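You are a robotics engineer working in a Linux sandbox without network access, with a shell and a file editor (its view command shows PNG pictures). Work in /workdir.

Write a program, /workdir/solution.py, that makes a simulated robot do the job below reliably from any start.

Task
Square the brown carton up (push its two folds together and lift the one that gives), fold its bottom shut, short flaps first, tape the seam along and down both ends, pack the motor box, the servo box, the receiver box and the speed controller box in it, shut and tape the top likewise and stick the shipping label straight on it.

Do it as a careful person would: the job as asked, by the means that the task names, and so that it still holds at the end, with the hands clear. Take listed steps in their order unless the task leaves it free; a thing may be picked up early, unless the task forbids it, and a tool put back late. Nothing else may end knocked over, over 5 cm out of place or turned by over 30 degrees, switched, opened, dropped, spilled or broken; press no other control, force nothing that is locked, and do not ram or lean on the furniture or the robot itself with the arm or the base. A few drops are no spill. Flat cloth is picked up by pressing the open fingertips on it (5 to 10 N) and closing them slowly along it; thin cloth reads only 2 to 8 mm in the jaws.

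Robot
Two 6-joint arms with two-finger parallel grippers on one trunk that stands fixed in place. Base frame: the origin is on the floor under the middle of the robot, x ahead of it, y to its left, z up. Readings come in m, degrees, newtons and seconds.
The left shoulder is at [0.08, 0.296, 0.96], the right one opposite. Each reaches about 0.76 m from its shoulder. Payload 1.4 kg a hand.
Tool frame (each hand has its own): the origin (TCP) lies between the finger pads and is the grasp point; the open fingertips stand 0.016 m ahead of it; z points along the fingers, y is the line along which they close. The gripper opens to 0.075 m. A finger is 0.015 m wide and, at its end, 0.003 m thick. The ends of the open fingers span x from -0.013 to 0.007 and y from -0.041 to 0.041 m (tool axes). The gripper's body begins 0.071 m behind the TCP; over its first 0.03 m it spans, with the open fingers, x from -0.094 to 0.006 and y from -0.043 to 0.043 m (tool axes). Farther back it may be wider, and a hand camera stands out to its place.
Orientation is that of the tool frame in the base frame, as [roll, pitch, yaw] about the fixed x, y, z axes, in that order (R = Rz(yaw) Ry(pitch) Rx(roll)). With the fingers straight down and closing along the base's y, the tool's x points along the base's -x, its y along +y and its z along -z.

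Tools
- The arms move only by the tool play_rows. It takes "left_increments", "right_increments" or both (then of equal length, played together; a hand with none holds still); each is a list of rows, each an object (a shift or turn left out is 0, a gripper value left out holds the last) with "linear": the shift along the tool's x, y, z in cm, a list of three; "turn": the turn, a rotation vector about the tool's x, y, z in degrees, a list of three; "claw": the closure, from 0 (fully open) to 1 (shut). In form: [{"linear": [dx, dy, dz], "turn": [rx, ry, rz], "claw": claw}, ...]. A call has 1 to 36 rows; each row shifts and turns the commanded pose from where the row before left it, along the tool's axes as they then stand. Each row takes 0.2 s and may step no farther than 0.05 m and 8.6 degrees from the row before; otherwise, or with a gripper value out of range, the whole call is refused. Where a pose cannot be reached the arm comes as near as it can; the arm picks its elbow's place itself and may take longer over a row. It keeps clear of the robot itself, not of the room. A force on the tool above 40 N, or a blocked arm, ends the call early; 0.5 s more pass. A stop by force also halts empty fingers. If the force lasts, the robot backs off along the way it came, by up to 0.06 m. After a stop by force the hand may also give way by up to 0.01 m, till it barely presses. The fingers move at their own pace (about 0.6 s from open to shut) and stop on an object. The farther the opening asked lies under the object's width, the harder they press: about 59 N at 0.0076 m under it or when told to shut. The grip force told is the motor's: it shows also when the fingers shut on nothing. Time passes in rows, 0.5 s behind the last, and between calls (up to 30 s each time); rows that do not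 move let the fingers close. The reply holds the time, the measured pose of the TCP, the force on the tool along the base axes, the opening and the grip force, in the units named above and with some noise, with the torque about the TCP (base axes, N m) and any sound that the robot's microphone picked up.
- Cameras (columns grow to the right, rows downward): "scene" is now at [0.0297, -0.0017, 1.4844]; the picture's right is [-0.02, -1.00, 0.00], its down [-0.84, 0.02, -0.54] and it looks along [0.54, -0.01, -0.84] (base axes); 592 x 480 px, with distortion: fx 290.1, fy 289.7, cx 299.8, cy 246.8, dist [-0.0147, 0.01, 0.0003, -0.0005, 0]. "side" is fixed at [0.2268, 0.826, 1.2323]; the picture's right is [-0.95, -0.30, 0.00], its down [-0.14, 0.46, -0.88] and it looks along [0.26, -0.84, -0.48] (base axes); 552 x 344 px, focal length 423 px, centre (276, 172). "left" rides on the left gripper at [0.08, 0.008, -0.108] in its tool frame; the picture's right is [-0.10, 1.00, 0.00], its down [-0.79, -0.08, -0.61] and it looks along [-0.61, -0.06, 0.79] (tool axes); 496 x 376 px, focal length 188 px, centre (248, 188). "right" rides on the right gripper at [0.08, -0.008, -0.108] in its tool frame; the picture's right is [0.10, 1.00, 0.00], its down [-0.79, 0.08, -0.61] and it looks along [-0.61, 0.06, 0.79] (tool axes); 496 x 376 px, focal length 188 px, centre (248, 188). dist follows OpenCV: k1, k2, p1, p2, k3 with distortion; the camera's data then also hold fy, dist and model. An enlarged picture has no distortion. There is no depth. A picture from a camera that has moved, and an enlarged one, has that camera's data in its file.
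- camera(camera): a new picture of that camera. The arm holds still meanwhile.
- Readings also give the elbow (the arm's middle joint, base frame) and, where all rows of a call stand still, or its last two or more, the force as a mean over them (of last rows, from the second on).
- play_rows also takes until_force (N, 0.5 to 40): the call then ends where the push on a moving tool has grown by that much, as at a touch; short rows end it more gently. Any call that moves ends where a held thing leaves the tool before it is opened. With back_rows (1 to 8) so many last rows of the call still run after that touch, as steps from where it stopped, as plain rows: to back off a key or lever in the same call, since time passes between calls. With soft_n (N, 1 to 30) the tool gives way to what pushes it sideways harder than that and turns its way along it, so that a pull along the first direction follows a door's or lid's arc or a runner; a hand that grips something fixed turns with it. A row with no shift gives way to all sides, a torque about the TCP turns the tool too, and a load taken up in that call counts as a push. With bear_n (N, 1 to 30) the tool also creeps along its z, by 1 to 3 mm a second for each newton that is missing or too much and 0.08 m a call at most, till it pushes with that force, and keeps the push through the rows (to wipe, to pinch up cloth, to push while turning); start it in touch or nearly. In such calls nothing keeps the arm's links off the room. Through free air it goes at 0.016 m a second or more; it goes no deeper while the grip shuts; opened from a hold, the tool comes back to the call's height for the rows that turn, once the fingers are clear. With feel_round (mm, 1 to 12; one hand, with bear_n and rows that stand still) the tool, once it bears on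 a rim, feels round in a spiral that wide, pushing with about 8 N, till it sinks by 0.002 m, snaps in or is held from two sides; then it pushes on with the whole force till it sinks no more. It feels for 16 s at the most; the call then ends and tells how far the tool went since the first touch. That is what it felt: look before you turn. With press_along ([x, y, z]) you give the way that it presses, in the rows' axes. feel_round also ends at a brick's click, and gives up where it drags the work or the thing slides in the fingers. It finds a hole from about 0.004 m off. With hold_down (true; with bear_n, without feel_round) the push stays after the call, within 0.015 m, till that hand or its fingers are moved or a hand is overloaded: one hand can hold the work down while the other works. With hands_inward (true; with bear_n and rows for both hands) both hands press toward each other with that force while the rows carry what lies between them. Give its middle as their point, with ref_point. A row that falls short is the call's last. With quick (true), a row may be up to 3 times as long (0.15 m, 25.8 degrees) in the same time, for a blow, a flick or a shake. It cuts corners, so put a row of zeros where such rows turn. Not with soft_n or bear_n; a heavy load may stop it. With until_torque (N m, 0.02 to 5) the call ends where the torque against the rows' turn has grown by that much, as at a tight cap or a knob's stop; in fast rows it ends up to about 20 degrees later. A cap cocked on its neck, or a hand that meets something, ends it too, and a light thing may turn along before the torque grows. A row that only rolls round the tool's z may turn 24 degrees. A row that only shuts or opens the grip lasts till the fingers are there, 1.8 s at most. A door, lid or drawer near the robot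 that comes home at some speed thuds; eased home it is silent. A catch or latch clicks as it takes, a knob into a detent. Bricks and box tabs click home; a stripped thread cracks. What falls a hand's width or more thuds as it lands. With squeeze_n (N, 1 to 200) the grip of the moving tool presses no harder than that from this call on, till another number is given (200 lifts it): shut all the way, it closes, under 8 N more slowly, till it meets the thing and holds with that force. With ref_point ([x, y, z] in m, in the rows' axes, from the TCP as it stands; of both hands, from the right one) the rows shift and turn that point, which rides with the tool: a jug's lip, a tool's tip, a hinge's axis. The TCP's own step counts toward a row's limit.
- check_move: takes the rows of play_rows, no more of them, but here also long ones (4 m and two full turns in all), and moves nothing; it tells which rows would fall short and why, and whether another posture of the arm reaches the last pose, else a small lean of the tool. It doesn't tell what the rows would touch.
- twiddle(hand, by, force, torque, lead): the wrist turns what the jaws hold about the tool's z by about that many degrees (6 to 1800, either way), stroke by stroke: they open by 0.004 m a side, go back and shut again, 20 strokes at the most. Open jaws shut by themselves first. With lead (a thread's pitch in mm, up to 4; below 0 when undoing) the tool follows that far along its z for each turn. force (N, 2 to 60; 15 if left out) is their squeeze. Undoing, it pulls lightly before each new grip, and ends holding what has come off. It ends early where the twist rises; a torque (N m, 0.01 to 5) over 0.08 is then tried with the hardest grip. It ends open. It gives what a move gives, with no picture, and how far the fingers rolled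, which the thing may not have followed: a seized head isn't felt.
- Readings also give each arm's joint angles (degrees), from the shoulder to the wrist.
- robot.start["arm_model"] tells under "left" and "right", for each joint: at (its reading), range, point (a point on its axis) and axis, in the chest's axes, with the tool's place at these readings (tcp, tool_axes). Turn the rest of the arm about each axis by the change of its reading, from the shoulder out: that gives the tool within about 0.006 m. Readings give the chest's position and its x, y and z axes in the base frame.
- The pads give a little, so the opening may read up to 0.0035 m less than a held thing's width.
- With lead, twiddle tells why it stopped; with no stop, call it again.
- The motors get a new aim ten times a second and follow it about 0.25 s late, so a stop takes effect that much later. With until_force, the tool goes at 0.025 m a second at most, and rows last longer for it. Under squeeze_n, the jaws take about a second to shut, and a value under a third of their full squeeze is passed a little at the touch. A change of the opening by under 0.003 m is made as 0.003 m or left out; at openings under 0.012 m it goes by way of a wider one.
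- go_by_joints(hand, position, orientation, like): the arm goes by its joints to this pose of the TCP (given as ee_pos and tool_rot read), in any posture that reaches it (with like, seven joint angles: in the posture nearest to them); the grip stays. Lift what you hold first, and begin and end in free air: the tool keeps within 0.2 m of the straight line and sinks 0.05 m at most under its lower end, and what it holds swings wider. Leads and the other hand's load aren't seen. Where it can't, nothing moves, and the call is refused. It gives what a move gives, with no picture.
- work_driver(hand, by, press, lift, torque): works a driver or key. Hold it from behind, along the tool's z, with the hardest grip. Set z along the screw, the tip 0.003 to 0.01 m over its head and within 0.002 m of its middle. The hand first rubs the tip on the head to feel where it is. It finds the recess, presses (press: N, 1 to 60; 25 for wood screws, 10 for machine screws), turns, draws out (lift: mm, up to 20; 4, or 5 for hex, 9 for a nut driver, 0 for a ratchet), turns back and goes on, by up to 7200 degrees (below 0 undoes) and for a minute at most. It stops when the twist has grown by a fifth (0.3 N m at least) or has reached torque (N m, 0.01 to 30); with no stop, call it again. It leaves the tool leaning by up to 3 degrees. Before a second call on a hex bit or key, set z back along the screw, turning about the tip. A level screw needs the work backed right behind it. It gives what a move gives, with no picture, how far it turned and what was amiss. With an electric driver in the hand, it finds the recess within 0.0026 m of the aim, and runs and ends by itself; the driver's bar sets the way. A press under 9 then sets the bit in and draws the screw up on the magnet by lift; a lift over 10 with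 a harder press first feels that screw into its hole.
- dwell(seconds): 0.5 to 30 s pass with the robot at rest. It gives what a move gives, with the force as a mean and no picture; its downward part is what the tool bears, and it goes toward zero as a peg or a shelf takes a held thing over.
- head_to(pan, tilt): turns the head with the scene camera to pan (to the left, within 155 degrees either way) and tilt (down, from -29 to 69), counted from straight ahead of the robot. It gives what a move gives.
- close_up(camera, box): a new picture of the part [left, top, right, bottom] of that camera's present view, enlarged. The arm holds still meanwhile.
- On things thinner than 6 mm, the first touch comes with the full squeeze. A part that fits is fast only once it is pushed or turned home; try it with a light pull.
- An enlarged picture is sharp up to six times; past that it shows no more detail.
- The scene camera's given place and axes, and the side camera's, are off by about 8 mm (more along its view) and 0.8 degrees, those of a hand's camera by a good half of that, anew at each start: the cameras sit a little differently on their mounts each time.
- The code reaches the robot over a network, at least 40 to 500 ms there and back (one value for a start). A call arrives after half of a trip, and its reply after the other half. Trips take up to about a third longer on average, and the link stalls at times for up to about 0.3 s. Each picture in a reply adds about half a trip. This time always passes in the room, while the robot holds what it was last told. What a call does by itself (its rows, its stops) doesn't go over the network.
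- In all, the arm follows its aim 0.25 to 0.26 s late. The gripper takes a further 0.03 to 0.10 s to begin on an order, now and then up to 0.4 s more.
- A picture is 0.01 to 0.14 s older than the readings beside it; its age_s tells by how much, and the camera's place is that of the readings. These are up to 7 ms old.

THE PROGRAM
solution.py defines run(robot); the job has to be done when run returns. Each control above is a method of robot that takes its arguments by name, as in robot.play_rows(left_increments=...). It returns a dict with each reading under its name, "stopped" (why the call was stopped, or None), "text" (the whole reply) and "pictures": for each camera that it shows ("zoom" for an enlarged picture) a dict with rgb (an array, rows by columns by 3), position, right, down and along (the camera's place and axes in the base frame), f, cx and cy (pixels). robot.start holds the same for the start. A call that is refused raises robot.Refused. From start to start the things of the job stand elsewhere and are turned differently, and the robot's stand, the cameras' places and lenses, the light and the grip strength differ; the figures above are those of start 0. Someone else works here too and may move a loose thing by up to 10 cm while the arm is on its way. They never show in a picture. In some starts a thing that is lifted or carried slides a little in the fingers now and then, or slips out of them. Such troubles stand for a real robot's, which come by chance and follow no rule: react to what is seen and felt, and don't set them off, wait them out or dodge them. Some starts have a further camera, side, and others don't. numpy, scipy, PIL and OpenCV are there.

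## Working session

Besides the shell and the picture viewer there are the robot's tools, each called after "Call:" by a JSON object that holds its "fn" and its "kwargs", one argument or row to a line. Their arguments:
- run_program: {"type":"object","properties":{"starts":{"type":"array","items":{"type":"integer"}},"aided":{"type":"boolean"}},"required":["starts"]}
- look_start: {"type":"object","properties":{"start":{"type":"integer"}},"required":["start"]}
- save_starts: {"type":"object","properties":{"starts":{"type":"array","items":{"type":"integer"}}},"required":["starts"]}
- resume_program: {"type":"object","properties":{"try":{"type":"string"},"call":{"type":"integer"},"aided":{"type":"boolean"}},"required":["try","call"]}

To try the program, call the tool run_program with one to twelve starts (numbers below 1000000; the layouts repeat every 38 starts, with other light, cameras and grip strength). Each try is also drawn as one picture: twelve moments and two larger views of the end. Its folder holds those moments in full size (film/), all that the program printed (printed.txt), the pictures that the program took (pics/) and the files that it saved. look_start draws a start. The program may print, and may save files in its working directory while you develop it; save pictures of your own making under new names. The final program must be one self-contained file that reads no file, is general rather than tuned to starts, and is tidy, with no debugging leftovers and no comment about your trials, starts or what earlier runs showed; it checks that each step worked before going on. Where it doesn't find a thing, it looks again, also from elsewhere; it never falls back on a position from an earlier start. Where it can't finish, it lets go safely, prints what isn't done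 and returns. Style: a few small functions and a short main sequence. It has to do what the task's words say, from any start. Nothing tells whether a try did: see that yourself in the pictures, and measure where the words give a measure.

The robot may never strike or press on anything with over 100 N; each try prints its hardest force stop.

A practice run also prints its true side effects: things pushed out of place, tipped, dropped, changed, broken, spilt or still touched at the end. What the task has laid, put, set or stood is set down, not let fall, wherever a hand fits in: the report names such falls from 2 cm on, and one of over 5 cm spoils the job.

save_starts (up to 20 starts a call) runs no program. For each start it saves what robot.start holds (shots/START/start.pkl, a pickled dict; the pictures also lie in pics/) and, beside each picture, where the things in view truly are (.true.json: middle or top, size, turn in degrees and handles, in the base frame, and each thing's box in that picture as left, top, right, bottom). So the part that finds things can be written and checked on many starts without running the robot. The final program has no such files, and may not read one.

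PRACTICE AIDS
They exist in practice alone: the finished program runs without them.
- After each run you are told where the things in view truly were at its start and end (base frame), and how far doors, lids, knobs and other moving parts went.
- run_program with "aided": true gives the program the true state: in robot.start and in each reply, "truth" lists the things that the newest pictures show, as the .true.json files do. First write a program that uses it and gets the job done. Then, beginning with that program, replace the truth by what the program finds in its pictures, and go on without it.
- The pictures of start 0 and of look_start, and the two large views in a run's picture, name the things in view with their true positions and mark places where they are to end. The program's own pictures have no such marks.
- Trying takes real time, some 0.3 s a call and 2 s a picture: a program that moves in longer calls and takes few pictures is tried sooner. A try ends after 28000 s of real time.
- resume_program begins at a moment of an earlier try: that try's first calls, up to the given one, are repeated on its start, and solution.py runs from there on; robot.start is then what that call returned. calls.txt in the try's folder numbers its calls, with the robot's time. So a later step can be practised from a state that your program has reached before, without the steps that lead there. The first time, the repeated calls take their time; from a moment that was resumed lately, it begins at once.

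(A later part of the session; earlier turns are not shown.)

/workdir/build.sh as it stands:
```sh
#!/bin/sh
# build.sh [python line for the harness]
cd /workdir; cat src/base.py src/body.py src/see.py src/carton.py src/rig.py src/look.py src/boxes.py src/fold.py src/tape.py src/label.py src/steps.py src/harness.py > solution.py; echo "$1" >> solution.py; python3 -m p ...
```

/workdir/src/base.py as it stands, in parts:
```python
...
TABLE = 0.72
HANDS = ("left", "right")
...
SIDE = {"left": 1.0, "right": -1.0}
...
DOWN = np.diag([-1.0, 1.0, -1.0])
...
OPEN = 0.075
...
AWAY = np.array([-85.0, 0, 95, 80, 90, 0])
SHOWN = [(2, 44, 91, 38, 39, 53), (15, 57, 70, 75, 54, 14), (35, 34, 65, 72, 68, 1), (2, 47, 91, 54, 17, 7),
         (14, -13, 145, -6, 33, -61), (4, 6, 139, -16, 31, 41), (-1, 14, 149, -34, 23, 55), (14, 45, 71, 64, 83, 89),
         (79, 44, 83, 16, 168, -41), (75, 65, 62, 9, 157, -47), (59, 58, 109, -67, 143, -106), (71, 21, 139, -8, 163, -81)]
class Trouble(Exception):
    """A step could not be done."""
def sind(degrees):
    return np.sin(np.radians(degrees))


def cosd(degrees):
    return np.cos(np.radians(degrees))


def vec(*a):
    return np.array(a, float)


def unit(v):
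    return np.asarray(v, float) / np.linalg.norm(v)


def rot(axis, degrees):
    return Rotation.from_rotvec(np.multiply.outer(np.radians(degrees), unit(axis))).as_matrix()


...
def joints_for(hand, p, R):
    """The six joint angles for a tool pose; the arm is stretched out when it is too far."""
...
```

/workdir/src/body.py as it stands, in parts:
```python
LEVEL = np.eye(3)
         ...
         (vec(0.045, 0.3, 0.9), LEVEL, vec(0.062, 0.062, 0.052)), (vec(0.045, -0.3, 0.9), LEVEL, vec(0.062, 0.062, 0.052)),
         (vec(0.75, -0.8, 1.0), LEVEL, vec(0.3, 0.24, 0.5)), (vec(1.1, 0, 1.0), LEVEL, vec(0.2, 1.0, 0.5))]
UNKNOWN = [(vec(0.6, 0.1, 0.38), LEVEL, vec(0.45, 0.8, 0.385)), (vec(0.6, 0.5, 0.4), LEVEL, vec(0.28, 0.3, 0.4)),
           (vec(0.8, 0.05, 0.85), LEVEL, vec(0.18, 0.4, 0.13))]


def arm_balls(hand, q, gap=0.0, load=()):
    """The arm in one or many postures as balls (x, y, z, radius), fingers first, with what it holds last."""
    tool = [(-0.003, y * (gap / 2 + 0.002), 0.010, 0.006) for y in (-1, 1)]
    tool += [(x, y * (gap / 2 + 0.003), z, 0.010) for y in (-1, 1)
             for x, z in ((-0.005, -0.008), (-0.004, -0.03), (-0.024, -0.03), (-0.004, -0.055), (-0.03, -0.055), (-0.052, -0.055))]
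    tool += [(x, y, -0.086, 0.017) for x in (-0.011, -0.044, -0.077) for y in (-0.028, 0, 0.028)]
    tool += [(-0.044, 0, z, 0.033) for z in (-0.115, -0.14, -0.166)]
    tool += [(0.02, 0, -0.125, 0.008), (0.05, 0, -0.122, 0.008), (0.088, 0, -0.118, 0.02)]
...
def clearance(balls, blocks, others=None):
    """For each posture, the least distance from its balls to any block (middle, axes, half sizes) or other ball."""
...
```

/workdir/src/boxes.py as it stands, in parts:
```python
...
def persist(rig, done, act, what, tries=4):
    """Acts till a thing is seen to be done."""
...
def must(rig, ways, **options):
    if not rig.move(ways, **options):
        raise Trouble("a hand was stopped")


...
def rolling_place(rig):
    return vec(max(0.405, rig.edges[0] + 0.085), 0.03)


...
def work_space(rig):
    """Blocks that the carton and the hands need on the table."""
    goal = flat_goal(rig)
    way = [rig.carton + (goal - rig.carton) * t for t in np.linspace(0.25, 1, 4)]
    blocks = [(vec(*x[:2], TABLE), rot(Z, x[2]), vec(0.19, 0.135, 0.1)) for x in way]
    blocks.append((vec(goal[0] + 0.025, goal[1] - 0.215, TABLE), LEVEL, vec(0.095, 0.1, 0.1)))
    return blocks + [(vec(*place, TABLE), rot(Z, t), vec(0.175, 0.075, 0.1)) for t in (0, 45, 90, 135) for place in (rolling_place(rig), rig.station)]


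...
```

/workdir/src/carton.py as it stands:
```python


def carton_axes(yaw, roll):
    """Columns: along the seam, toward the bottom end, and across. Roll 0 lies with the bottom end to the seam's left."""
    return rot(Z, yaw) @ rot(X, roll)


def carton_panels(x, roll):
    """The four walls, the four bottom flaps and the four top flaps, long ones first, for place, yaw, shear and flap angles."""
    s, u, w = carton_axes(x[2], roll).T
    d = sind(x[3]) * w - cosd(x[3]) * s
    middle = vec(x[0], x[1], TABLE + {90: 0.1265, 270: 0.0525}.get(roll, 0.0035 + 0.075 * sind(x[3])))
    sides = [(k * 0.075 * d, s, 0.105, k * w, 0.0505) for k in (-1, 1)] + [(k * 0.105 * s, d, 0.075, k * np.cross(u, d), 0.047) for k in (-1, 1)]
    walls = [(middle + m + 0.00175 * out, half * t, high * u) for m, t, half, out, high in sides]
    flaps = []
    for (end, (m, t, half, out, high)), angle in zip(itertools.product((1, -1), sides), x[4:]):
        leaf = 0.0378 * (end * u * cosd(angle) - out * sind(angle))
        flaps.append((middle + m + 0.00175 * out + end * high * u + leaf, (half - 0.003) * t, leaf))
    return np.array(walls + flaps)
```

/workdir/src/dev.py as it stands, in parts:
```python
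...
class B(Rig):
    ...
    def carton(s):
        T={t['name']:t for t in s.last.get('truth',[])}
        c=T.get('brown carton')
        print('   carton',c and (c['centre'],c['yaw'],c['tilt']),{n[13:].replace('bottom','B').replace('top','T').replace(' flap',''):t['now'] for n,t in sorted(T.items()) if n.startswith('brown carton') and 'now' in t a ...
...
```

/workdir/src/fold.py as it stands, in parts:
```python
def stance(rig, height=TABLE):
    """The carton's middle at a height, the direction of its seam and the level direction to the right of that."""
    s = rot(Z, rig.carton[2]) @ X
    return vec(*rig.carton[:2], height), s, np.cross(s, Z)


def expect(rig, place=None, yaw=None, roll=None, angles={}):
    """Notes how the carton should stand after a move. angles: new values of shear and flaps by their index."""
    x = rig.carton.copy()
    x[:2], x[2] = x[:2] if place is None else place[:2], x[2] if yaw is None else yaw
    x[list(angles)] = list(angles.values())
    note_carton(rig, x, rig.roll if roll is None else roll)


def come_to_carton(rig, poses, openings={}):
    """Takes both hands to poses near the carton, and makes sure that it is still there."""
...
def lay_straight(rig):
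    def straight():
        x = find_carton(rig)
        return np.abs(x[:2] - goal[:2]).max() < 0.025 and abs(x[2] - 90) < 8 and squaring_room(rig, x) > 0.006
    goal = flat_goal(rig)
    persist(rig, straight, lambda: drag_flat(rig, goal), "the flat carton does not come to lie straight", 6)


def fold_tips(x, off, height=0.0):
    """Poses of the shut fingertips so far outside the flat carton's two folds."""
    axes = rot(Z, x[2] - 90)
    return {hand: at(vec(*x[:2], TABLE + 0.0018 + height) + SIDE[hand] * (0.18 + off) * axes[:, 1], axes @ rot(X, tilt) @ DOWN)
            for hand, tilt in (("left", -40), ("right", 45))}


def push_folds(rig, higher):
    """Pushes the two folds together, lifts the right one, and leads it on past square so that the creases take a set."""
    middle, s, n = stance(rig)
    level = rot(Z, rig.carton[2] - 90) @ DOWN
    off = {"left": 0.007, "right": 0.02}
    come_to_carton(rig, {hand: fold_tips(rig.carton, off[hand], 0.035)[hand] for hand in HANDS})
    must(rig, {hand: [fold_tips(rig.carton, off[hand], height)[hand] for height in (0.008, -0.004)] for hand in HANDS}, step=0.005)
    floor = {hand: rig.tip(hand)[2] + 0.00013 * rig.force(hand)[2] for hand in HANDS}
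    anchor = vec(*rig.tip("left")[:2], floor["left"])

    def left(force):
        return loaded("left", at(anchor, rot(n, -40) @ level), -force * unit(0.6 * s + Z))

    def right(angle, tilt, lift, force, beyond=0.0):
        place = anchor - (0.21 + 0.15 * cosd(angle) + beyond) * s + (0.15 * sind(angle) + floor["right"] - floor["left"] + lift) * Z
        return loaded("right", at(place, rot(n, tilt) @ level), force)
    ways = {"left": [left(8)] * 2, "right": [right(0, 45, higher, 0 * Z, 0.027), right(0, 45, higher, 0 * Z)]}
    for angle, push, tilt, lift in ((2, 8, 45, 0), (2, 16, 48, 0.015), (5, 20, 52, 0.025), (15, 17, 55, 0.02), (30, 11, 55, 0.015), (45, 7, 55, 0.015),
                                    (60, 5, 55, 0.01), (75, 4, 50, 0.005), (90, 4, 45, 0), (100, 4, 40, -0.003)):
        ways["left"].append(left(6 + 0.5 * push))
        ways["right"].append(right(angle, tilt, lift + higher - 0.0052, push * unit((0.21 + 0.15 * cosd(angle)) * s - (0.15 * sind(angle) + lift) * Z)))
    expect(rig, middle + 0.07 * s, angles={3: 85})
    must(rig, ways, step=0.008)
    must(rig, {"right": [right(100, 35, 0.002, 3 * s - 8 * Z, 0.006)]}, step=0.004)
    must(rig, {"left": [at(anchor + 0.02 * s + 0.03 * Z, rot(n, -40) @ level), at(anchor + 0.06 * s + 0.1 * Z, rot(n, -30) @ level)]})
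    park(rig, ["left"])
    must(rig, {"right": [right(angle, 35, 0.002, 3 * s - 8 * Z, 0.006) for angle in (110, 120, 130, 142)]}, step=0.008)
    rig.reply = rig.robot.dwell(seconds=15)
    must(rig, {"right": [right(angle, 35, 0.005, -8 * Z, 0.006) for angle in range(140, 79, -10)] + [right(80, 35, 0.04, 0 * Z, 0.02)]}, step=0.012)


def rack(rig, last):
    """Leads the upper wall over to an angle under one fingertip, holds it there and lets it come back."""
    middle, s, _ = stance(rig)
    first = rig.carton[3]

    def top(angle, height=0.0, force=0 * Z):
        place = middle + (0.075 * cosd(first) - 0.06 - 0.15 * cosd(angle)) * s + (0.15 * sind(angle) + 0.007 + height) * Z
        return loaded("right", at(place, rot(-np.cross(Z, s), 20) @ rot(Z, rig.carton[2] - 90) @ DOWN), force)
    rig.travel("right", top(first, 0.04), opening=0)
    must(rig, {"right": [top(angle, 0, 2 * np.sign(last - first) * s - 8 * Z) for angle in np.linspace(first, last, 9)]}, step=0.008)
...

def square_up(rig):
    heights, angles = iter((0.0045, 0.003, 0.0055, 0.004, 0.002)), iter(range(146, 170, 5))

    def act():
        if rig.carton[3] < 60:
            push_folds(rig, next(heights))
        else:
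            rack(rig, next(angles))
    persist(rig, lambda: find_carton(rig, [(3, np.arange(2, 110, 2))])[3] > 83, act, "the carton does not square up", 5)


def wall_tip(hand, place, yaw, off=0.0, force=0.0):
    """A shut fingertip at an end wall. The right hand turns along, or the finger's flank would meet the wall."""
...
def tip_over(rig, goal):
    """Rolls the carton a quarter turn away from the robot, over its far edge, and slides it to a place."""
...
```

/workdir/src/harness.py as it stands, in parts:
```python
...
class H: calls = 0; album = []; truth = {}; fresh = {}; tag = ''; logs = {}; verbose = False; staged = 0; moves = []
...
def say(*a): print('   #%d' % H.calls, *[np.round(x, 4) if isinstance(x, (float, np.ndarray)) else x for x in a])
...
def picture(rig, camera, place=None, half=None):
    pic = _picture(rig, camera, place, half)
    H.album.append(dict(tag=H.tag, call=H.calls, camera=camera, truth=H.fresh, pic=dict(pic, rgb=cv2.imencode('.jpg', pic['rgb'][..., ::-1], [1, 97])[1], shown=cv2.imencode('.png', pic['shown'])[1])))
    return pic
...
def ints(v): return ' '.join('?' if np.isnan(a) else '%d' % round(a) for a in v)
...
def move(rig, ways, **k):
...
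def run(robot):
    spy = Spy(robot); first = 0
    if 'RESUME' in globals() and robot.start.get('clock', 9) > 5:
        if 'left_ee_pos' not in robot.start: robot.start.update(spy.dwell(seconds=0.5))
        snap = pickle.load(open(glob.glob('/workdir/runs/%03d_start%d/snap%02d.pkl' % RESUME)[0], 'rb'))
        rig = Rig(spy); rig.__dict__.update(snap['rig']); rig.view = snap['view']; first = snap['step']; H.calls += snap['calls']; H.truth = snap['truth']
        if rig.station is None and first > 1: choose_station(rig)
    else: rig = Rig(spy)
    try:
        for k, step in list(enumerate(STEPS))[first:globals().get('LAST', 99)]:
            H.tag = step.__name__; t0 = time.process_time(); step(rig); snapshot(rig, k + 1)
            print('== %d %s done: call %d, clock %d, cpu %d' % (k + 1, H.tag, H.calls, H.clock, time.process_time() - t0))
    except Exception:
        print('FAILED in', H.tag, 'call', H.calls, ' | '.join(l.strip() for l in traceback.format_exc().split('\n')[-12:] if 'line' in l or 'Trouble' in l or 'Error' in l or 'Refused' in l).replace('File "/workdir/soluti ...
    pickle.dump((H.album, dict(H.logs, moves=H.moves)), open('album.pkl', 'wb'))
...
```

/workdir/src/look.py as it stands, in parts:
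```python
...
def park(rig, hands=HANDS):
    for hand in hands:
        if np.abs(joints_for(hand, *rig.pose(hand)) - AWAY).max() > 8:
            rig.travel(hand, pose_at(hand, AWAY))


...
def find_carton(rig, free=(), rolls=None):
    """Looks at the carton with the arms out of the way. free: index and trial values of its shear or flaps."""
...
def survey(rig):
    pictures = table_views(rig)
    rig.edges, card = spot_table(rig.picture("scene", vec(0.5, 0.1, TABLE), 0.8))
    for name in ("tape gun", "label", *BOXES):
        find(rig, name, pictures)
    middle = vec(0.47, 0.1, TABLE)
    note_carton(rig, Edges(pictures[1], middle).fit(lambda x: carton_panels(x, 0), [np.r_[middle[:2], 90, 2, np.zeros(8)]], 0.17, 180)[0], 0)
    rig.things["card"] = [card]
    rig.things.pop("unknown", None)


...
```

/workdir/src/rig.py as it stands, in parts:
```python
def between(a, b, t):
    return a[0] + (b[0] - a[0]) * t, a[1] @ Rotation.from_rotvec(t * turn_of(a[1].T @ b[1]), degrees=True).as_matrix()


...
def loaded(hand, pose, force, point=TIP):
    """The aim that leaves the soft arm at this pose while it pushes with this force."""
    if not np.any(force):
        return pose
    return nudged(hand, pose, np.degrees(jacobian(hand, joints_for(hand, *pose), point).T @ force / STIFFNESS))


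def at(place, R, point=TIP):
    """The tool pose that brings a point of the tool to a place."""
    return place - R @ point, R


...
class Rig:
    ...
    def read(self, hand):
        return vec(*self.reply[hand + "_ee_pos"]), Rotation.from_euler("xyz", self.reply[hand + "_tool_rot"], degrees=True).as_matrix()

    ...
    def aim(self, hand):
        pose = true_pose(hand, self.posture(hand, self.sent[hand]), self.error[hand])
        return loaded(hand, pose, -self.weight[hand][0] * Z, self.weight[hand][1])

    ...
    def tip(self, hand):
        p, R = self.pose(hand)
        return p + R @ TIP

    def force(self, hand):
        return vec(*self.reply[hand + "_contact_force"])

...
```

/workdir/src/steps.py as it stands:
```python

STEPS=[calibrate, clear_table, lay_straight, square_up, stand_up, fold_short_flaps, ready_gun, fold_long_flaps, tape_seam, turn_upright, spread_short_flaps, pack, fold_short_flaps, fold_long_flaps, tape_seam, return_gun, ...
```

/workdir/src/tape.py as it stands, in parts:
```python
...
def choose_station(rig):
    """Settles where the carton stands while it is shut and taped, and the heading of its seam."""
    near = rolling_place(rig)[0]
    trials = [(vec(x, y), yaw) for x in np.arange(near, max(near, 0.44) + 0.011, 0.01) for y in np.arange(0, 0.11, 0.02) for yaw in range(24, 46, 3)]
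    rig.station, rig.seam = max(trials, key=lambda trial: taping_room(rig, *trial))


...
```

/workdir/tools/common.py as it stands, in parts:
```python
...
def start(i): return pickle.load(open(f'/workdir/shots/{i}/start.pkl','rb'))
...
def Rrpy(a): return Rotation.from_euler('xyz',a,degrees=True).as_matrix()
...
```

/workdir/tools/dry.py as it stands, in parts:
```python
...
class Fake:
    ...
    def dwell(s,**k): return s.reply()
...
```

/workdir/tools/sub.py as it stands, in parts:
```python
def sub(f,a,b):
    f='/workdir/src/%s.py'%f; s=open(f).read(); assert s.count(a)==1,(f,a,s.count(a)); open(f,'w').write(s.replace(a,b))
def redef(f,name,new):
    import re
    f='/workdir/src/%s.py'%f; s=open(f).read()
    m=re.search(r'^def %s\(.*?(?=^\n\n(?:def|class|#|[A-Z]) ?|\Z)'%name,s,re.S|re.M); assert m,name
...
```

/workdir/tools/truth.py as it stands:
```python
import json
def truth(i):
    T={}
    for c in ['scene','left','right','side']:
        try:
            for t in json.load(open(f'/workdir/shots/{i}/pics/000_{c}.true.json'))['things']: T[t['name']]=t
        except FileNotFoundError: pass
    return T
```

```bash
cd /workdir && cat tools/sub.py && cat tools/dry_extra.py | head -80 && sed -n 1,200p tools/dry.py
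```

```text
def sub(f,a,b):
    f='/workdir/src/%s.py'%f; s=open(f).read(); assert s.count(a)==1,(f,a,s.count(a)); open(f,'w').write(s.replace(a,b))
def redef(f,name,new):
    import re
    f='/workdir/src/%s.py'%f; s=open(f).read()
    m=re.search(r'^def %s\(.*?(?=^\n\n(?:def|class|#|[A-Z]) ?|\Z)'%name,s,re.S|re.M); assert m,name
    s=s[:m.start()]+(new.strip('\n')+'\n' if new else '')+s[m.end()+(0 if new else 2):]; open(f,'w').write(s)
def add(f,new):
    open('/workdir/src/%s.py'%f,'a').write('\n\n'+new.strip('\n')+'\n')
def spot_label(rig,*a): rig.robot.target='feeder'; return rig.seen['label']
def labelled(rig): park(rig); rig.k=getattr(rig,'k',0)+1; return rig.k>1
_g2=Rig.grip
def grip(rig,hand,opening,**k):
    if rig.robot.target=='feeder': return _grip(rig,hand,opening,**k)
    return _g2(rig,hand,opening,**k)
Rig.grip=grip
import sys,time,traceback,glob,pickle,os
sys.path.insert(0,'/workdir/tools')
from truth import truth
exec(''.join(open('/workdir/src/%s.py'%n).read() for n in 'base body see carton rig look boxes fold tape label steps'.split() if os.path.exists('/workdir/src/%s.py'%n)))
np.set_printoptions(precision=3,suppress=True,linewidth=200,legacy='1.25')
class Fake:
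    Refused=RuntimeError
    def __init__(s):
        s.P={h:pose_at(h,AWAY) for h in HANDS}; s.g={h:OPEN for h in HANDS}; s.width=0; s.calls=0; s.worst={}; s.start=s.reply()
    def reply(s):
        r=dict(stopped=None,text='heard: rip',clock=0)
        for h in HANDS: r.update({h+'_ee_pos':s.P[h][0],h+'_tool_rot':Rotation.from_matrix(s.P[h][1]).as_euler('xyz',degrees=True),h+'_contact_force':[0,0,0],h+'_finger_gap':s.g[h]})
        return r
    def dwell(s,**k): return s.reply()
    def low(s,key,v):
        if v<s.worst.get(key,(9,))[0]: s.worst[key]=(v,[f.name for f in traceback.extract_stack() if f.filename=='<string>' and f.name not in ('<lambda>','must','move','persist','act','<module>')][-2:])
    def play_rows(s,left_increments=None,right_increments=None,**k):
        s.calls+=1; rig=s.rig; Q={}; n=len(left_increments or right_increments)
        for h,rows in (('left',left_increments),('right',right_increments)):
            Q[h]=[]
            for r in rows or [None]*n:
                if r:
                    p,R=s.P[h]; s.P[h]=p+R@vec(*r['linear'])/100,R@Rotation.from_rotvec(r['turn'],degrees=True).as_matrix()
                    if 'claw' in r: s.g[h]=max(OPEN*(1-r['claw']),s.width if h==s.hand else 0) if s.width else OPEN*(1-r['claw'])
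                Q[h].append(joints_for(h,*s.P[h]))
        s.width=0; B={h:arm_balls(h,np.array(Q[h]),s.g[h],rig.load[h]) for h in HANDS}
        for h,rows in (('left',left_increments),('right',right_increments)):
            if rows:
                s.low('joint'+h[0],margin(np.array(Q[h]))/1000)
                s.low('fixed',clearance(B[h],FIXED).min())
                for name,parts in rig.things.items():
                    if name not in ('table','carton',s.target): s.low(name,clearance(B[h],parts).min())
                nl=len(rig.load[h]); s.low('table',clearance(B[h][:,14:B[h].shape[1]-nl],[TABLE_BLOCK]).min())
        D=np.array([cdist(l[:,:3],r[:,:3])-l[:,3:]-r[:,3] for l,r in zip(B['left'],B['right'])]); s.low('arms',D.min())
        if VERB>1 and D.min()<LIM: print('  arms',s.calls,round(1000*D.min()),np.unravel_index(D.argmin(),D.shape),D.shape,'L' if left_increments else '','R' if right_increments else '')
        return s.reply()
def world(i):
    T=truth(i); robot=Fake(); rig=robot.rig=Rig(robot); robot.target=None
    pic=pickle.load(open(f'/workdir/shots/{i}/start.pkl','rb'))['pictures']['scene']; E=pickle.load(open('/workdir/v/lay.pkl','rb'))[i]
    rig.edges=E['edges']; rig.things['card']=[E['card']]
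    for n in BOXES: note(rig,n,(vec(*E[n][0]),rot(Z,E[n][1]),vec(*BOXES[n][0])))
    note(rig,'label',(vec(*E['label'][0]),rot(Z,wrap(E['label'][1]+90,180))))
    G=rot(Z,E['gun'][1]); note(rig,'tape gun',(vec(*E['gun'][0])+G@vec(0.1415,-0.0505,0),G))
    c,y=E['carton']; note_carton(rig,np.r_[(vec(*c)+0.075*rot(Z,y)@X)[:2],y+180,2,np.zeros(8)],0)
    return rig
Rig.picture=lambda rig,*a: rig
def find(rig,name,pictures=None): return note(rig,name,rig.seen[name])
def fit_carton(rig,*a): return rig.carton,rig.roll,1
def spot_box(rig,name,floor): rig.robot.target=name; return rig.seen[name]
def spot_handle(rig,gun): rig.robot.target='tape gun'; return gun
_grip=Rig.grip
def grip(rig,hand,opening,**k):
    t=rig.robot.target
    if opening==0 and t: rig.robot.hand=hand; rig.robot.width={'tape gun':0.022,'label':0.0001}.get(t) or 2*rig.seen[t][2][1]
    return _grip(rig,hand,opening,**k)
Rig.grip=grip
def in_carton(rig,name): rig.travel('right',slot_way(rig,name)[0]); return name not in rig.things
def taped(rig): return rig.carton[upper_flaps(rig,0)].min()>85
_roller_at=roller_at
def roller_at(rig,along,height,tilt,*f): return _roller_at(rig,along,height,tilt)
_rp=roller_place
def roller_place(rig):
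    w=rig.pose; rig.pose=rig.aim; r=_rp(rig); del rig.pose; return r
_shift=shift_box
def shift_box(rig,name,w):
    a=rig.seen[name][0]; r=_shift(rig,name,w); LOG.append(name[:3]+('%s>%s'%((a[:2]*100).round().astype(int),(r[0][:2]*100).round().astype(int)) if r else '!')); return r
if os.path.exists('/workdir/tools/dry_extra.py'): exec(open('/workdir/tools/dry_extra.py').read())
_order=Rig.order
def order(rig,hand,pose):
    try: return _order(rig,hand,pose)
    except Trouble: print('  reach',hand,rig.joints(hand,pose).round(),[f.name for f in traceback.extract_stack() if f.filename=='<string>'][-5:]); raise
Rig.order=order
def go(i,last=99):
    global LOG
    LOG=[]; rig=world(i); t0=time.time(); out=[]
    for step in STEPS[1:last]:
        rig.robot.worst={}
        try: step(rig)
        except Exception as e:
            out.append('FAIL %s %r %s'%(step.__name__,e,[f.name for f in traceback.extract_tb(e.__traceback__)][-3:])); break
        finally: out+=['%s:%s %d(%s)'%(step.__name__[:9],k[:6],round(v*1000),'/'.join(w)) for k,(v,w) in rig.robot.worst.items() if v<LIM]
    print(i,'calls',rig.robot.calls,'cpu %d'%(time.time()-t0),*(LOG if VERB else [len(LOG)]),*out,flush=True); return rig
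LIM=float(os.environ.get('LIM',0.001)); VERB=int(os.environ.get('V',0))
if __name__=='__main__':
    import multiprocessing as mp
    def f(i): go(i,int(os.environ.get('LAST',99)))
    with mp.Pool(2) as P: P.map(f,[int(a) for a in sys.argv[1:]] or range(38),1)
```

```bash
cd /workdir && python3 - <<'E'
exec(open('/workdir/tools/sub.py').read())
sub('body','''         (vec(0.75, -0.8, 1.0), LEVEL, vec(0.3, 0.24, 0.5)), (vec(1.1, 0, 1.0), LEVEL, vec(0.2, 1.0, 0.5))]
UNKNOWN = [(vec(0.6, 0.1, 0.38), LEVEL, vec(0.45, 0.8, 0.385)), (vec(0.6, 0.5, 0.4), LEVEL, vec(0.28, 0.3, 0.4)),
           (vec(0.8, 0.05, 0.85), LEVEL, vec(0.18, 0.4, 0.13))]
''','''         (vec(1.1, 0, 1.0), LEVEL, vec(0.2, 1.0, 0.5))]


def side_bench(front, right):
    """Blocks for the higher bench beyond the table's right edge and for what stands on it."""
    return [(vec(front + back + 0.4, right - aside - 0.4, (top + 0.87) / 2), LEVEL, vec(0.4, 0.4, (top - 0.87) / 2))
            for back, aside, top in ((0.175, 0.012, 0.93), (0.26, 0.02, 1.1), (0.16, 0.17, 1.5))]


UNKNOWN = [(vec(0.6, 0.1, 0.38), LEVEL, vec(0.45, 0.8, 0.385)), (vec(0.6, 0.5, 0.4), LEVEL, vec(0.28, 0.3, 0.4)),
           (vec(0.8, 0.05, 0.85), LEVEL, vec(0.18, 0.4, 0.13)), *side_bench(0.2, -0.38)]
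''')
sub('look','''    rig.things["card"] = [card]
''','''    rig.things["card"], rig.things["bench"] = [card], side_bench(*rig.edges[:2])
''')
redef('fold','fold_tips','''
def fold_tips(x, off, height=0.0):
    """Poses of the shut fingertips so far outside the flat carton's two folds."""
    axes = rot(Z, x[2] - 90)
    return {hand: at(vec(*x[:2], TABLE + 0.002 + height) + SIDE[hand] * (0.18 + off) * axes[:, 1], axes @ rot(X, tilt) @ DOWN)
            for hand, tilt in (("left", -40), ("right", 53))}
''')
redef('fold','push_folds','''
def push_folds(rig, higher):
    """Pushes the two folds together, lifts the right one, and leads it on past square so that the creases take a set."""
    middle, s, n = stance(rig)
    level = rot(Z, rig.carton[2] - 90) @ DOWN
    off = {"left": 0.007, "right": 0.02}
    come_to_carton(rig, {hand: fold_tips(rig.carton, off[hand], 0.035)[hand] for hand in HANDS})
    must(rig, {hand: [fold_tips(rig.carton, off[hand], height)[hand] for height in (0.008, -0.004)] for hand in HANDS}, step=0.005)
    floor = {hand: rig.tip(hand)[2] + 0.00013 * rig.force(hand)[2] for hand in HANDS}
    anchor = vec(*rig.tip("left")[:2], floor["left"])

    def left(force):
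        return loaded("left", at(anchor, rot(n, -40) @ level), -force * unit(0.6 * s + Z))

    def right(angle, tilt, lift, force, beyond=0.0):
        place = anchor - (0.21 + 0.15 * cosd(angle) + beyond) * s + (0.15 * sind(angle) + floor["right"] - floor["left"] + lift) * Z
        return loaded("right", at(place, rot(n, tilt) @ level), force)

    def pushing(*steps):
        return {"left": [left(6 + 0.5 * push) for _, push, _, _ in steps],
                "right": [right(angle, tilt, lift, push * unit((0.21 + 0.15 * cosd(angle)) * s - (0.15 * sind(angle) + lift) * Z)) for angle, push, tilt, lift in steps]}
    # the fold gives only to a fingertip that meets it between its two layers
    lift = higher
    for beyond in (0.027, 0.019, 0.012, 0.005):
        must(rig, {"left": [left(8)], "right": [right(0, 53, lift, 0 * Z, beyond)]})
        lift += 0.8 * (floor["right"] + higher - rig.tip("right")[2])
    must(rig, {"right": [right(0, 53, lift, 0 * Z, -0.003)]}, step=0.004)
    expect(rig, middle + 0.07 * s, angles={3: 85})
    must(rig, pushing((2, 8, 53, 0.001), (2, 16, 53, 0.016), (5, 20, 55, 0.026), (15, 17, 55, 0.021), (30, 11, 55, 0.016), (45, 7, 55, 0.016)), step=0.008)
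    if not rig.move(pushing((60, 5, 55, 0.011), (75, 4, 50, 0.006), (90, 4, 45, 0.001), (100, 4, 40, -0.002)), step=0.008, until_force=22):
        rig.move({"right": [right(angle, 53, 0.016, 0 * Z) for angle in (60, 45, 30, 15)] + [right(0, 53, 0.01, 0 * Z, 0.03)]}, step=0.012)
        expect(rig, middle, angles={3: 2})
        raise Trouble("the fold has not given")
    must(rig, {"right": [right(100, 35, 0.002, 3 * s - 8 * Z, 0.006)]}, step=0.004)
    must(rig, {"left": [at(anchor + 0.02 * s + 0.03 * Z, rot(n, -40) @ level), at(anchor + 0.06 * s + 0.1 * Z, rot(n, -30) @ level)]})
    park(rig, ["left"])
    must(rig, {"right": [right(angle, 35, 0.002, 3 * s - 8 * Z, 0.006) for angle in (110, 120, 130, 142)]}, step=0.008)
    rig.reply = rig.robot.dwell(seconds=15)
    must(rig, {"right": [right(angle, 35, 0.005, -8 * Z, 0.006) for angle in range(140, 79, -10)] + [right(80, 35, 0.04, 0 * Z, 0.02)]}, step=0.012)
''')
redef('fold','square_up','''
def square_up(rig):
    heights, angles = itertools.cycle((0.006, 0.0045, 0.0075)), itertools.count(146, 4)

    def act():
        if rig.carton[3] < 8:
            lay_straight(rig)
            push_folds(rig, next(heights))
        else:
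            rack(rig, min(next(angles), 160))
    persist(rig, lambda: find_carton(rig, [(3, np.arange(2, 110, 2))])[3] > 83, act, "the carton does not square up", 6)
''')
sub('boxes','vec(goal[0] + 0.025, goal[1] - 0.215, TABLE), LEVEL, vec(0.095, 0.1, 0.1)','vec(goal[0] + 0.025, goal[1] - 0.215, TABLE), LEVEL, vec(0.095, 0.11, 0.1)')
s=open('tools/dry.py').read().replace("rig.things['card']=[E['card']]","rig.things['card']=[E['card']]; rig.things['bench']=side_bench(*rig.edges[:2])"); open('tools/dry.py','w').write(s)
E
python3 - <<'E'
exec(open('/workdir/tools/common.py').read())
for h in HANDS: print([round(1000*clearance(arm_balls(h,vec(*q),OPEN),UNKNOWN[3:])[0]) for q in SHOWN+[AWAY]])
for i in range(38):
    s=start(i); q=joints_for('right',vec(*s['right_ee_pos']),Rrpy(s['right_tool_rot'])); print(round(1000*clearance(arm_balls('right',q,OPEN),UNKNOWN[3:])[0]),end=' ')
E
(time LAST=4 python3 tools/dry.py) 2>&1 | cut -c1-220
```

```text
[498, 452, 368, 492, 483, 486, 508, 434, 228, 144, 257, 382, 762]
[70, 160, 280, 70, 125, 102, 68, 155, 361, 351, 309, 279, 224]
46 16 -66 -42 234 240 196 66 232 233 157 54 44 182 44 28 -39 15 206 15 27 48 243 -39 -37 31 20 40 226 34 33 -35 -35 43 -40 -38 218 159 1 calls 57 cpu 4 3
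0 calls 50 cpu 6 2
3 calls 40 cpu 2 2
2 calls 57 cpu 5 3
4 calls 57 cpu 5 3
5 calls 69 cpu 7 4
6 calls 57 cpu 6 3
7 calls 45 cpu 4 2
8 calls 58 cpu 4 3
9 calls 70 cpu 5 4
10 calls 45 cpu 4 2
11 calls 71 cpu 5 4
13 calls 57 cpu 4 3
12 calls 72 cpu 10 4
15 calls 40 cpu 2 2
16 calls 70 cpu 7 4
14 calls 69 cpu 12 4
17 calls 45 cpu 4 2
18 calls 57 cpu 5 3
19 calls 21 cpu 3 0
20 calls 45 cpu 4 2
22 calls 45 cpu 4 2
21 calls 69 cpu 6 4
23 calls 71 cpu 6 4
24 calls 71 cpu 6 4
26 calls 45 cpu 4 2
25 calls 69 cpu 6 4
27 calls 45 cpu 4 2
28 calls 45 cpu 4 2
30 calls 57 cpu 4 3
29 calls 70 cpu 6 4
31 calls 58 cpu 3 3
32 calls 21 cpu 2 0
33 calls 45 cpu 3 2
35 calls 58 cpu 5 3
34 calls 72 cpu 8 4
36 calls 33 cpu 3 1
37 calls 57 cpu 4 3

real	1m43.899s
user	3m21.666s
sys	0m0.182s
```

```bash
cd /workdir && python3 - <<'E'
exec(open('/workdir/tools/sub.py').read())
sub('harness',"        if rig.station is None and first > 1: choose_station(rig)\n","        rig.things['bench'] = side_bench(*rig.edges[:2])\n")
E
cat > /tmp/t2.py <<'E'
def look(rig, what):
    rig.picture("scene", vec(*rig.carton[:2], 0.8), 0.25); T = {n[13:]: t for n, t in H.fresh.items() if n.startswith('brown carton')}
    th = [T[k]['now'] for k in ('left wall', 'right wall') if k in T] + [180 - T[k]['now'] for k in ('back wall',) if k in T]
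    say(what, 'th', th[:1], {k[:5]: ints(1000 * vec(*t['centre']) - (0, 0, 720)) for k, t in T.items() if k in ('', 'left wall', 'right wall', 'back wall')}, T.get('', {}).get('tilt'),
        *[x for h in HANDS for x in (h[0], ints(1000 * rig.tip(h) - (0, 0, 720)), 'F', ints(rig.force(h)))])
_must = must
def must(rig, ways, **k):
    for i in range(max(map(len, ways.values()))):
        _must(rig, {h: [w[min(i, len(w) - 1)]] for h, w in ways.items()}, **k); look(rig, i)
def trial(rig):
    find_carton(rig); tip_over(rig, rolling_place(rig))
STEPS[4] = trial; LAST = 5
E
./build.sh "$(cat /tmp/t2.py)
RESUME=(90,9,4)"
```

```text
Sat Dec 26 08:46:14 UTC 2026
```

Call:
{"fn": "resume_program", "kwargs": {
  "try": "runs/090_start9",
  "call": 256,
  "aided": true
}}

```text
start 9: the program ran to its end; ended at 546 s after 34 calls; force stops 0; side effects: none; picture: runs/094_start9/film.png
truly, at the start (base frame, m): motor box middle [0.361, -0.326, 0.739], turned -53.0 degrees; brown carton inside top [0.358, 0.104, 0.798], turned -69.0 degrees; servo box middle [0.357, -0.216, 0.735], turned 59.0 degrees; receiver box middle [0.514, -0.197, 0.732], turned 80.0 degrees; speed controller box middle [0.62, 0.133, 0.734], turned -2.0 degrees; shipping label middle [0.581, 0.342, 0.795], turned -70.0 degrees; brown carton left bottom flap middle [0.31, 0.118, 0.728], turned to 0.0 degrees (shut 90.0, open 0.0); brown carton front bottom flap middle [0.317, 0.088, 0.722], turned to 0.0 degrees (shut 90.0, open 0.0); brown carton left wall middle [0.389, 0.148, 0.728], turned to 2.0 degrees (shut 90.0, open 0.0); brown carton back bottom flap middle [0.37, -0.052, 0.731], turned to 0.0 degrees (shut 90.0, open 0.0); brown carton right bottom flap middle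 [0.385, -0.079, 0.724], turned to -0.0 degrees (shut 90.0, open 0.0); brown carton left top flap middle [0.469, 0.178, 0.728], turned to 0.0 degrees (shut 90.0, open 0.0); brown carton front top flap middle [0.483, 0.151, 0.722], turned to 0.0 degrees (shut 90.0, open 0.0); brown carton back wall middle [0.453, -0.02, 0.731], turned to 178.0 degrees (shut 90.0, open 0.0); brown carton right wall middle [0.464, -0.049, 0.724], turned to 2.0 degrees (shut 90.0, open 0.0); brown carton back top flap middle [0.536, 0.011, 0.731], turned to 0.0 degrees (shut 90.0, open 0.0)
truly, at the end (base frame, m): brown carton middle [0.318, 0.02, 0.846], turned -92.0 degrees; motor box middle [0.359, -0.342, 0.739], turned -8.0 degrees; brown carton inside top [0.395, 0.017, 0.891], turned -92.0 degrees; servo box middle [0.396, -0.413, 0.735], turned 11.0 degrees; receiver box middle [0.291, -0.401, 0.732], turned -53.0 degrees; speed controller box middle [0.472, -0.345, 0.734], turned -12.0 degrees; shipping label middle [0.581, 0.342, 0.795], turned -70.0 degrees; brown carton right bottom flap middle [0.391, -0.078, 0.931], turned to 0.0 degrees (shut 90.0, open 0.0); brown carton left bottom flap middle [0.398, 0.136, 0.931], turned to -0.0 degrees (shut 90.0, open 0.0); brown carton left wall middle [0.398, 0.136, 0.846], turned to 99.1 degrees (shut 90.0, open 0.0); brown carton right wall middle [0.391, -0.078, 0.846], turned to 99.1 degrees (shut 90.0, open 0.0); brown carton left top flap middle [0.398, 0.136, 0.762], turned to -0.0 degrees (shut 90.0, open 0.0); brown carton right top flap middle [0.391, -0.078, 0.762], turned to -0.0 degrees (shut 90.0, open 0.0); brown carton back bottom flap middle [0.471, 0.038, 0.935], turned to 0.0 degrees (shut 90.0, open 0.0);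 brown carton back wall middle [0.471, 0.038, 0.846], turned to 80.9 degrees (shut 90.0, open 0.0); brown carton front bottom flap middle [0.318, 0.02, 0.935], turned to 0.1 degrees (shut 90.0, open 0.0)
truly, parts that move: brown carton left bottom flap turns from 90 (shut) to 0 (open) degrees: 0 at the start, 0 to 0 on the way, -0 at the end; brown carton front bottom flap turns from 90 (shut) to 0 (open) degrees: 0 at the start, 0 to 0.1 on the way, 0.1 at the end; brown carton left wall turns from 90 (shut) to 0 (open) degrees: 2 at the start, 2 to 135 on the way, 99.1 at the end; brown carton back bottom flap turns from 90 (shut) to 0 (open) degrees: 0 at the start, 0 to 0 on the way, 0 at the end; brown carton right bottom flap turns from 90 (shut) to 0 (open) degrees: -0 at the start, -0 to -0 on the way, 0 at the end; brown carton left top flap turns from 90 (shut) to 0 (open) degrees: 0 at the start, 0 to 0 on the way, -0 at the end; brown carton front top flap turns from 90 (shut) to 0 (open) degrees: 0 at the start, 0 to 0 on the way, 0 at the end; brown carton back wall turns from 90 (shut) to 0 (open) degrees: 178 at the start, 45 to 178 on the way, 80.9 at the end
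   #257 carton r0 402 91 91 92 |  s0.13 err -1 0 0 0 ?
   #262 0 th [92.5] {'': '403 88 2', 'left ': '401 198 79', 'right': '405 -15 79', 'back ': '403 95 155'} 0 l 365 217 95 F 0 0 1 r 366 -34 97 F 0 0 -1
   #264 1 th [92.5] {'': '403 88 2', 'left ': '401 198 79', 'right': '405 -15 79', 'back ': '403 95 155'} 0 l 364 204 95 F 2 1 -2 r 366 -22 97 F 0 0 1
   #266 2 th [95.4] {'': '404 85 4', 'left ': '398 199 80', 'right': '412 -14 82', 'back ': '405 100 157'} 1 l 359 200 99 F 3 12 -1 r 372 -14 104 F -5 -12 2
   #268 0 th [97.3] {'': '371 63 35', 'right': '397 -31 111', 'left ': '382 182 107', 'back ': '408 88 182'} 15 l 350 185 136 F 2 12 -3 r 364 -30 142 F 6 -6 -2
   #270 1 th [97.7] {'': '334 46 65', 'right': '377 -48 133', 'left ': '364 166 129', 'back ': '407 72 197'} 29 l 341 169 167 F -1 10 -2 r 354 -45 173 F 7 -7 0
   #272 2 th [99.1] {'': '301 28 88', 'right': '356 -65 145', 'left ': '348 149 142', 'back ': '403 57 199'} 43 l 335 154 186 F 5 11 -2 r 344 -61 191 F 4 -8 0
   #274 3 th [99.3] {'': '281 12 98', 'right': '341 -80 149', 'left ': '334 134 146', 'back ': '394 41 197'} 49 l 326 139 192 F 0 12 -4 r 334 -75 198 F 3 -8 0
   #276 4 th [100.4] {'': '290 12 105', 'right': '357 -80 145', 'left ': '351 133 145', 'back ': '418 42 185'} 58 l 350 139 192 F -5 9 2 r 358 -75 194 F -4 -10 0
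   #278 5 th [100.0] {'': '303 12 112', 'right': '375 -80 142', 'left ': '370 133 142', 'back ': '441 41 172'} 67 l 375 139 189 F -6 8 1 r 383 -75 192 F -7 -10 -2
   #280 6 th [99.3] {'': '317 12 118', 'right': '392 -81 138', 'left ': '388 133 137', 'back ': '463 40 157'} 75 l 400 137 183 F -6 11 3 r 408 -76 184 F -4 -11 0
   #282 7 th [102.3] {'': '326 9 126', 'right': '402 -82 131', 'left ': '401 132 131', 'back ': '476 41 135'} 87 l 421 136 172 F -6 9 -1 r 426 -75 173 F -4 -10 -2
   #284 8 th [103.6] {'': '325 8 127', 'right': '399 -82 128', 'left ': '401 132 128', 'back ': '474 42 129'} 89 l 422 136 168 F 0 11 2 r 425 -75 169 F 1 -10 2
   #286 9 th [103.7] {'': '321 7 128', 'right': '395 -83 131', 'left ': '396 131 128', 'back ': '470 41 132'} 88 l 417 136 170 F 3 10 -2 r 421 -76 173 F 4 -10 -1
   #288 10 th [99.1] {'': '318 20 126', 'left ': '398 136 126', 'right': '391 -78 126', 'back ': '471 38 126'} 90 l 419 144 165 F 2 0 2 r 420 -81 169 F -2 -1 -1
   #290 11 th [99.1] {'': '318 20 126', 'left ': '398 136 126', 'right': '391 -78 126', 'back ': '471 38 126'} 90 l 421 169 173 F 0 -1 -4 r 422 -107 177 F 6 2 -2
== 5 trial done: call 290, clock 546, cpu 2
```

```bash
cd /workdir && python3 - <<'E'
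s=open('/tmp/t2.py').read()
s=s.replace('''    for i in range(max(map(len, ways.values()))):
        _must(rig, {h: [w[min(i, len(w) - 1)]] for h, w in ways.items()}, **k); look(rig, i)''','''    cuts = [0, 99] if len(ways['left']) < 5 else CUTS
    for a, b in zip(cuts, cuts[1:]):
        _must(rig, {h: w[a:b] for h, w in ways.items()}, **k); look(rig, b)''')
open('/tmp/t2.py','w').write(s)
E
./build.sh "$(cat /tmp/t2.py)
RESUME=(90,9,4); CUTS=[0,4,99]"
```

```text
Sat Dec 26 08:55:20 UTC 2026
```

Call:
{"fn": "resume_program", "kwargs": {
  "try": "runs/090_start9",
  "call": 256,
  "aided": true
}}

```text
start 9: the program ran to its end; ended at 536 s after 10 calls; force stops 0; side effects: none; picture: runs/095_start9/film.png
truly, at the start (base frame, m): motor box middle [0.361, -0.326, 0.739], turned -53.0 degrees; brown carton inside top [0.358, 0.104, 0.798], turned -69.0 degrees; servo box middle [0.357, -0.216, 0.735], turned 59.0 degrees; receiver box middle [0.514, -0.197, 0.732], turned 80.0 degrees; speed controller box middle [0.62, 0.133, 0.734], turned -2.0 degrees; shipping label middle [0.581, 0.342, 0.795], turned -70.0 degrees; brown carton left bottom flap middle [0.31, 0.118, 0.728], turned to 0.0 degrees (shut 90.0, open 0.0); brown carton front bottom flap middle [0.317, 0.088, 0.722], turned to 0.0 degrees (shut 90.0, open 0.0); brown carton left wall middle [0.389, 0.148, 0.728], turned to 2.0 degrees (shut 90.0, open 0.0); brown carton back bottom flap middle [0.37, -0.052, 0.731], turned to 0.0 degrees (shut 90.0, open 0.0); brown carton right bottom flap middle [0.385, -0.079, 0.724], turned to -0.0 degrees (shut 90.0, open 0.0); brown carton left top flap middle [0.469, 0.178, 0.728], turned to 0.0 degrees (shut 90.0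, open 0.0); brown carton front top flap middle [0.483, 0.151, 0.722], turned to 0.0 degrees (shut 90.0, open 0.0); brown carton back wall middle [0.453, -0.02, 0.731], turned to 178.0 degrees (shut 90.0, open 0.0); brown carton right wall middle [0.464, -0.049, 0.724], turned to 2.0 degrees (shut 90.0, open 0.0); brown carton back top flap middle [0.536, 0.011, 0.731], turned to 0.0 degrees (shut 90.0, open 0.0)
truly, at the end (base frame, m): motor box middle [0.359, -0.342, 0.739], turned -8.0 degrees; servo box middle [0.396, -0.413, 0.735], turned 11.0 degrees; receiver box middle [0.291, -0.401, 0.732], turned -53.0 degrees; speed controller box middle [0.472, -0.345, 0.734], turned -12.0 degrees; shipping label middle [0.581, 0.342, 0.795], turned -70.0 degrees; brown carton left wall middle [0.387, 0.155, 0.799], turned to 92.5 degrees (shut 90.0, open 0.0); brown carton left top flap middle [0.472, 0.156, 0.799], turned to -0.0 degrees (shut 90.0, open 0.0); brown carton right wall middle [0.39, -0.059, 0.799], turned to 92.5 degrees (shut 90.0, open 0.0); brown carton back wall middle [0.388, 0.051, 0.875], turned to 87.5 degrees (shut 90.0, open 0.0); brown carton right top flap middle [0.474, -0.058, 0.799], turned to -0.0 degrees (shut 90.0, open 0.0); brown carton back top flap middle [0.477, 0.052, 0.875], turned to 0.0 degrees (shut 90.0, open 0.0); brown carton left bottom flap middle [0.302, 0.153, 0.799], turned to -0.0 degrees (shut 90.0, open 0.0); brown carton right bottom flap middle [0.305, -0.06, 0.799], turned to 0.0 degrees (shut 90.0, open 0.0); brown carton back bottom flap middle [0.299, 0.05, 0.875], turned to 0.0 degrees (shut 90.0, open 0.0); brown carton front top flap middle [0.477, 0.046, 0.722], turned to 0.8 degrees (shut 90.0, open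 0.0); brown carton front bottom flap middle [0.299, 0.043, 0.722], turned to 0.3 degrees (shut 90.0, open 0.0)
truly, parts that move: brown carton left bottom flap turns from 90 (shut) to 0 (open) degrees: 0 at the start, 0 to 0 on the way, -0 at the end; brown carton front bottom flap turns from 90 (shut) to 0 (open) degrees: 0 at the start, 0 to 0.3 on the way, 0.3 at the end; brown carton left wall turns from 90 (shut) to 0 (open) degrees: 2 at the start, 2 to 105.9 on the way, 92.5 at the end; brown carton back bottom flap turns from 90 (shut) to 0 (open) degrees: 0 at the start, 0 to 0 on the way, 0 at the end; brown carton right bottom flap turns from 90 (shut) to 0 (open) degrees: -0 at the start, -0 to -0 on the way, 0 at the end; brown carton left top flap turns from 90 (shut) to 0 (open) degrees: 0 at the start, 0 to 0 on the way, -0 at the end; brown carton front top flap turns from 90 (shut) to 0 (open) degrees: 0 at the start, 0 to 0.8 on the way, 0.8 at the end; brown carton back wall turns from 90 (shut) to 0 (open) degrees: 178 at the start, 74.1 to 178 on the way, 87.5 at the end
   #257 carton r0 402 91 91 92 |  s0.13 err -1 1 0 0 ?
   #262 99 th [105.9] {'': '406 71 4', 'left ': '398 196 81', 'right': '411 -17 77', 'back ': '404 109 153'} 1 l 359 200 98 F 1 10 0 r 370 -13 105 F 5 -6 -3
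   #264 4 th [92.5] {'back ': '388 51 155', 'left ': '387 155 79', 'right': '390 -59 79'} None l 325 127 209 F 4 1 0 r 330 -57 213 F 4 2 -2
   #266 99 th [92.5] {'left ': '387 155 79', 'right': '390 -59 79', 'back ': '388 51 155'} None l 419 169 173 F -2 -1 -1 r 421 -106 176 F 6 0 -2
== 5 trial done: call 266, clock 535, cpu 2
```

```bash
cd /workdir && cat >> /tmp/t2.py <<'E'
def must(rig, ways, **k):
    if len(ways['left']) < 5: _must(rig, ways, **k); return look(rig, 'pinch')
    a = {h: rig.aim(h) for h in HANDS}
    for t in (0.25, 0.5, 0.75, 1):
        _must(rig, {h: [between(a[h], ways[h][0], t)] for h in HANDS}, **k); look(rig, t)
    rig.picture('left'); rig.picture('right')
    _must(rig, {h: ways[h][1:4] for h in HANDS}, **k); look(rig, 4)
E
./build.sh "$(cat /tmp/t2.py)
RESUME=(90,9,4)"
```

```text
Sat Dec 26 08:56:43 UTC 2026
```

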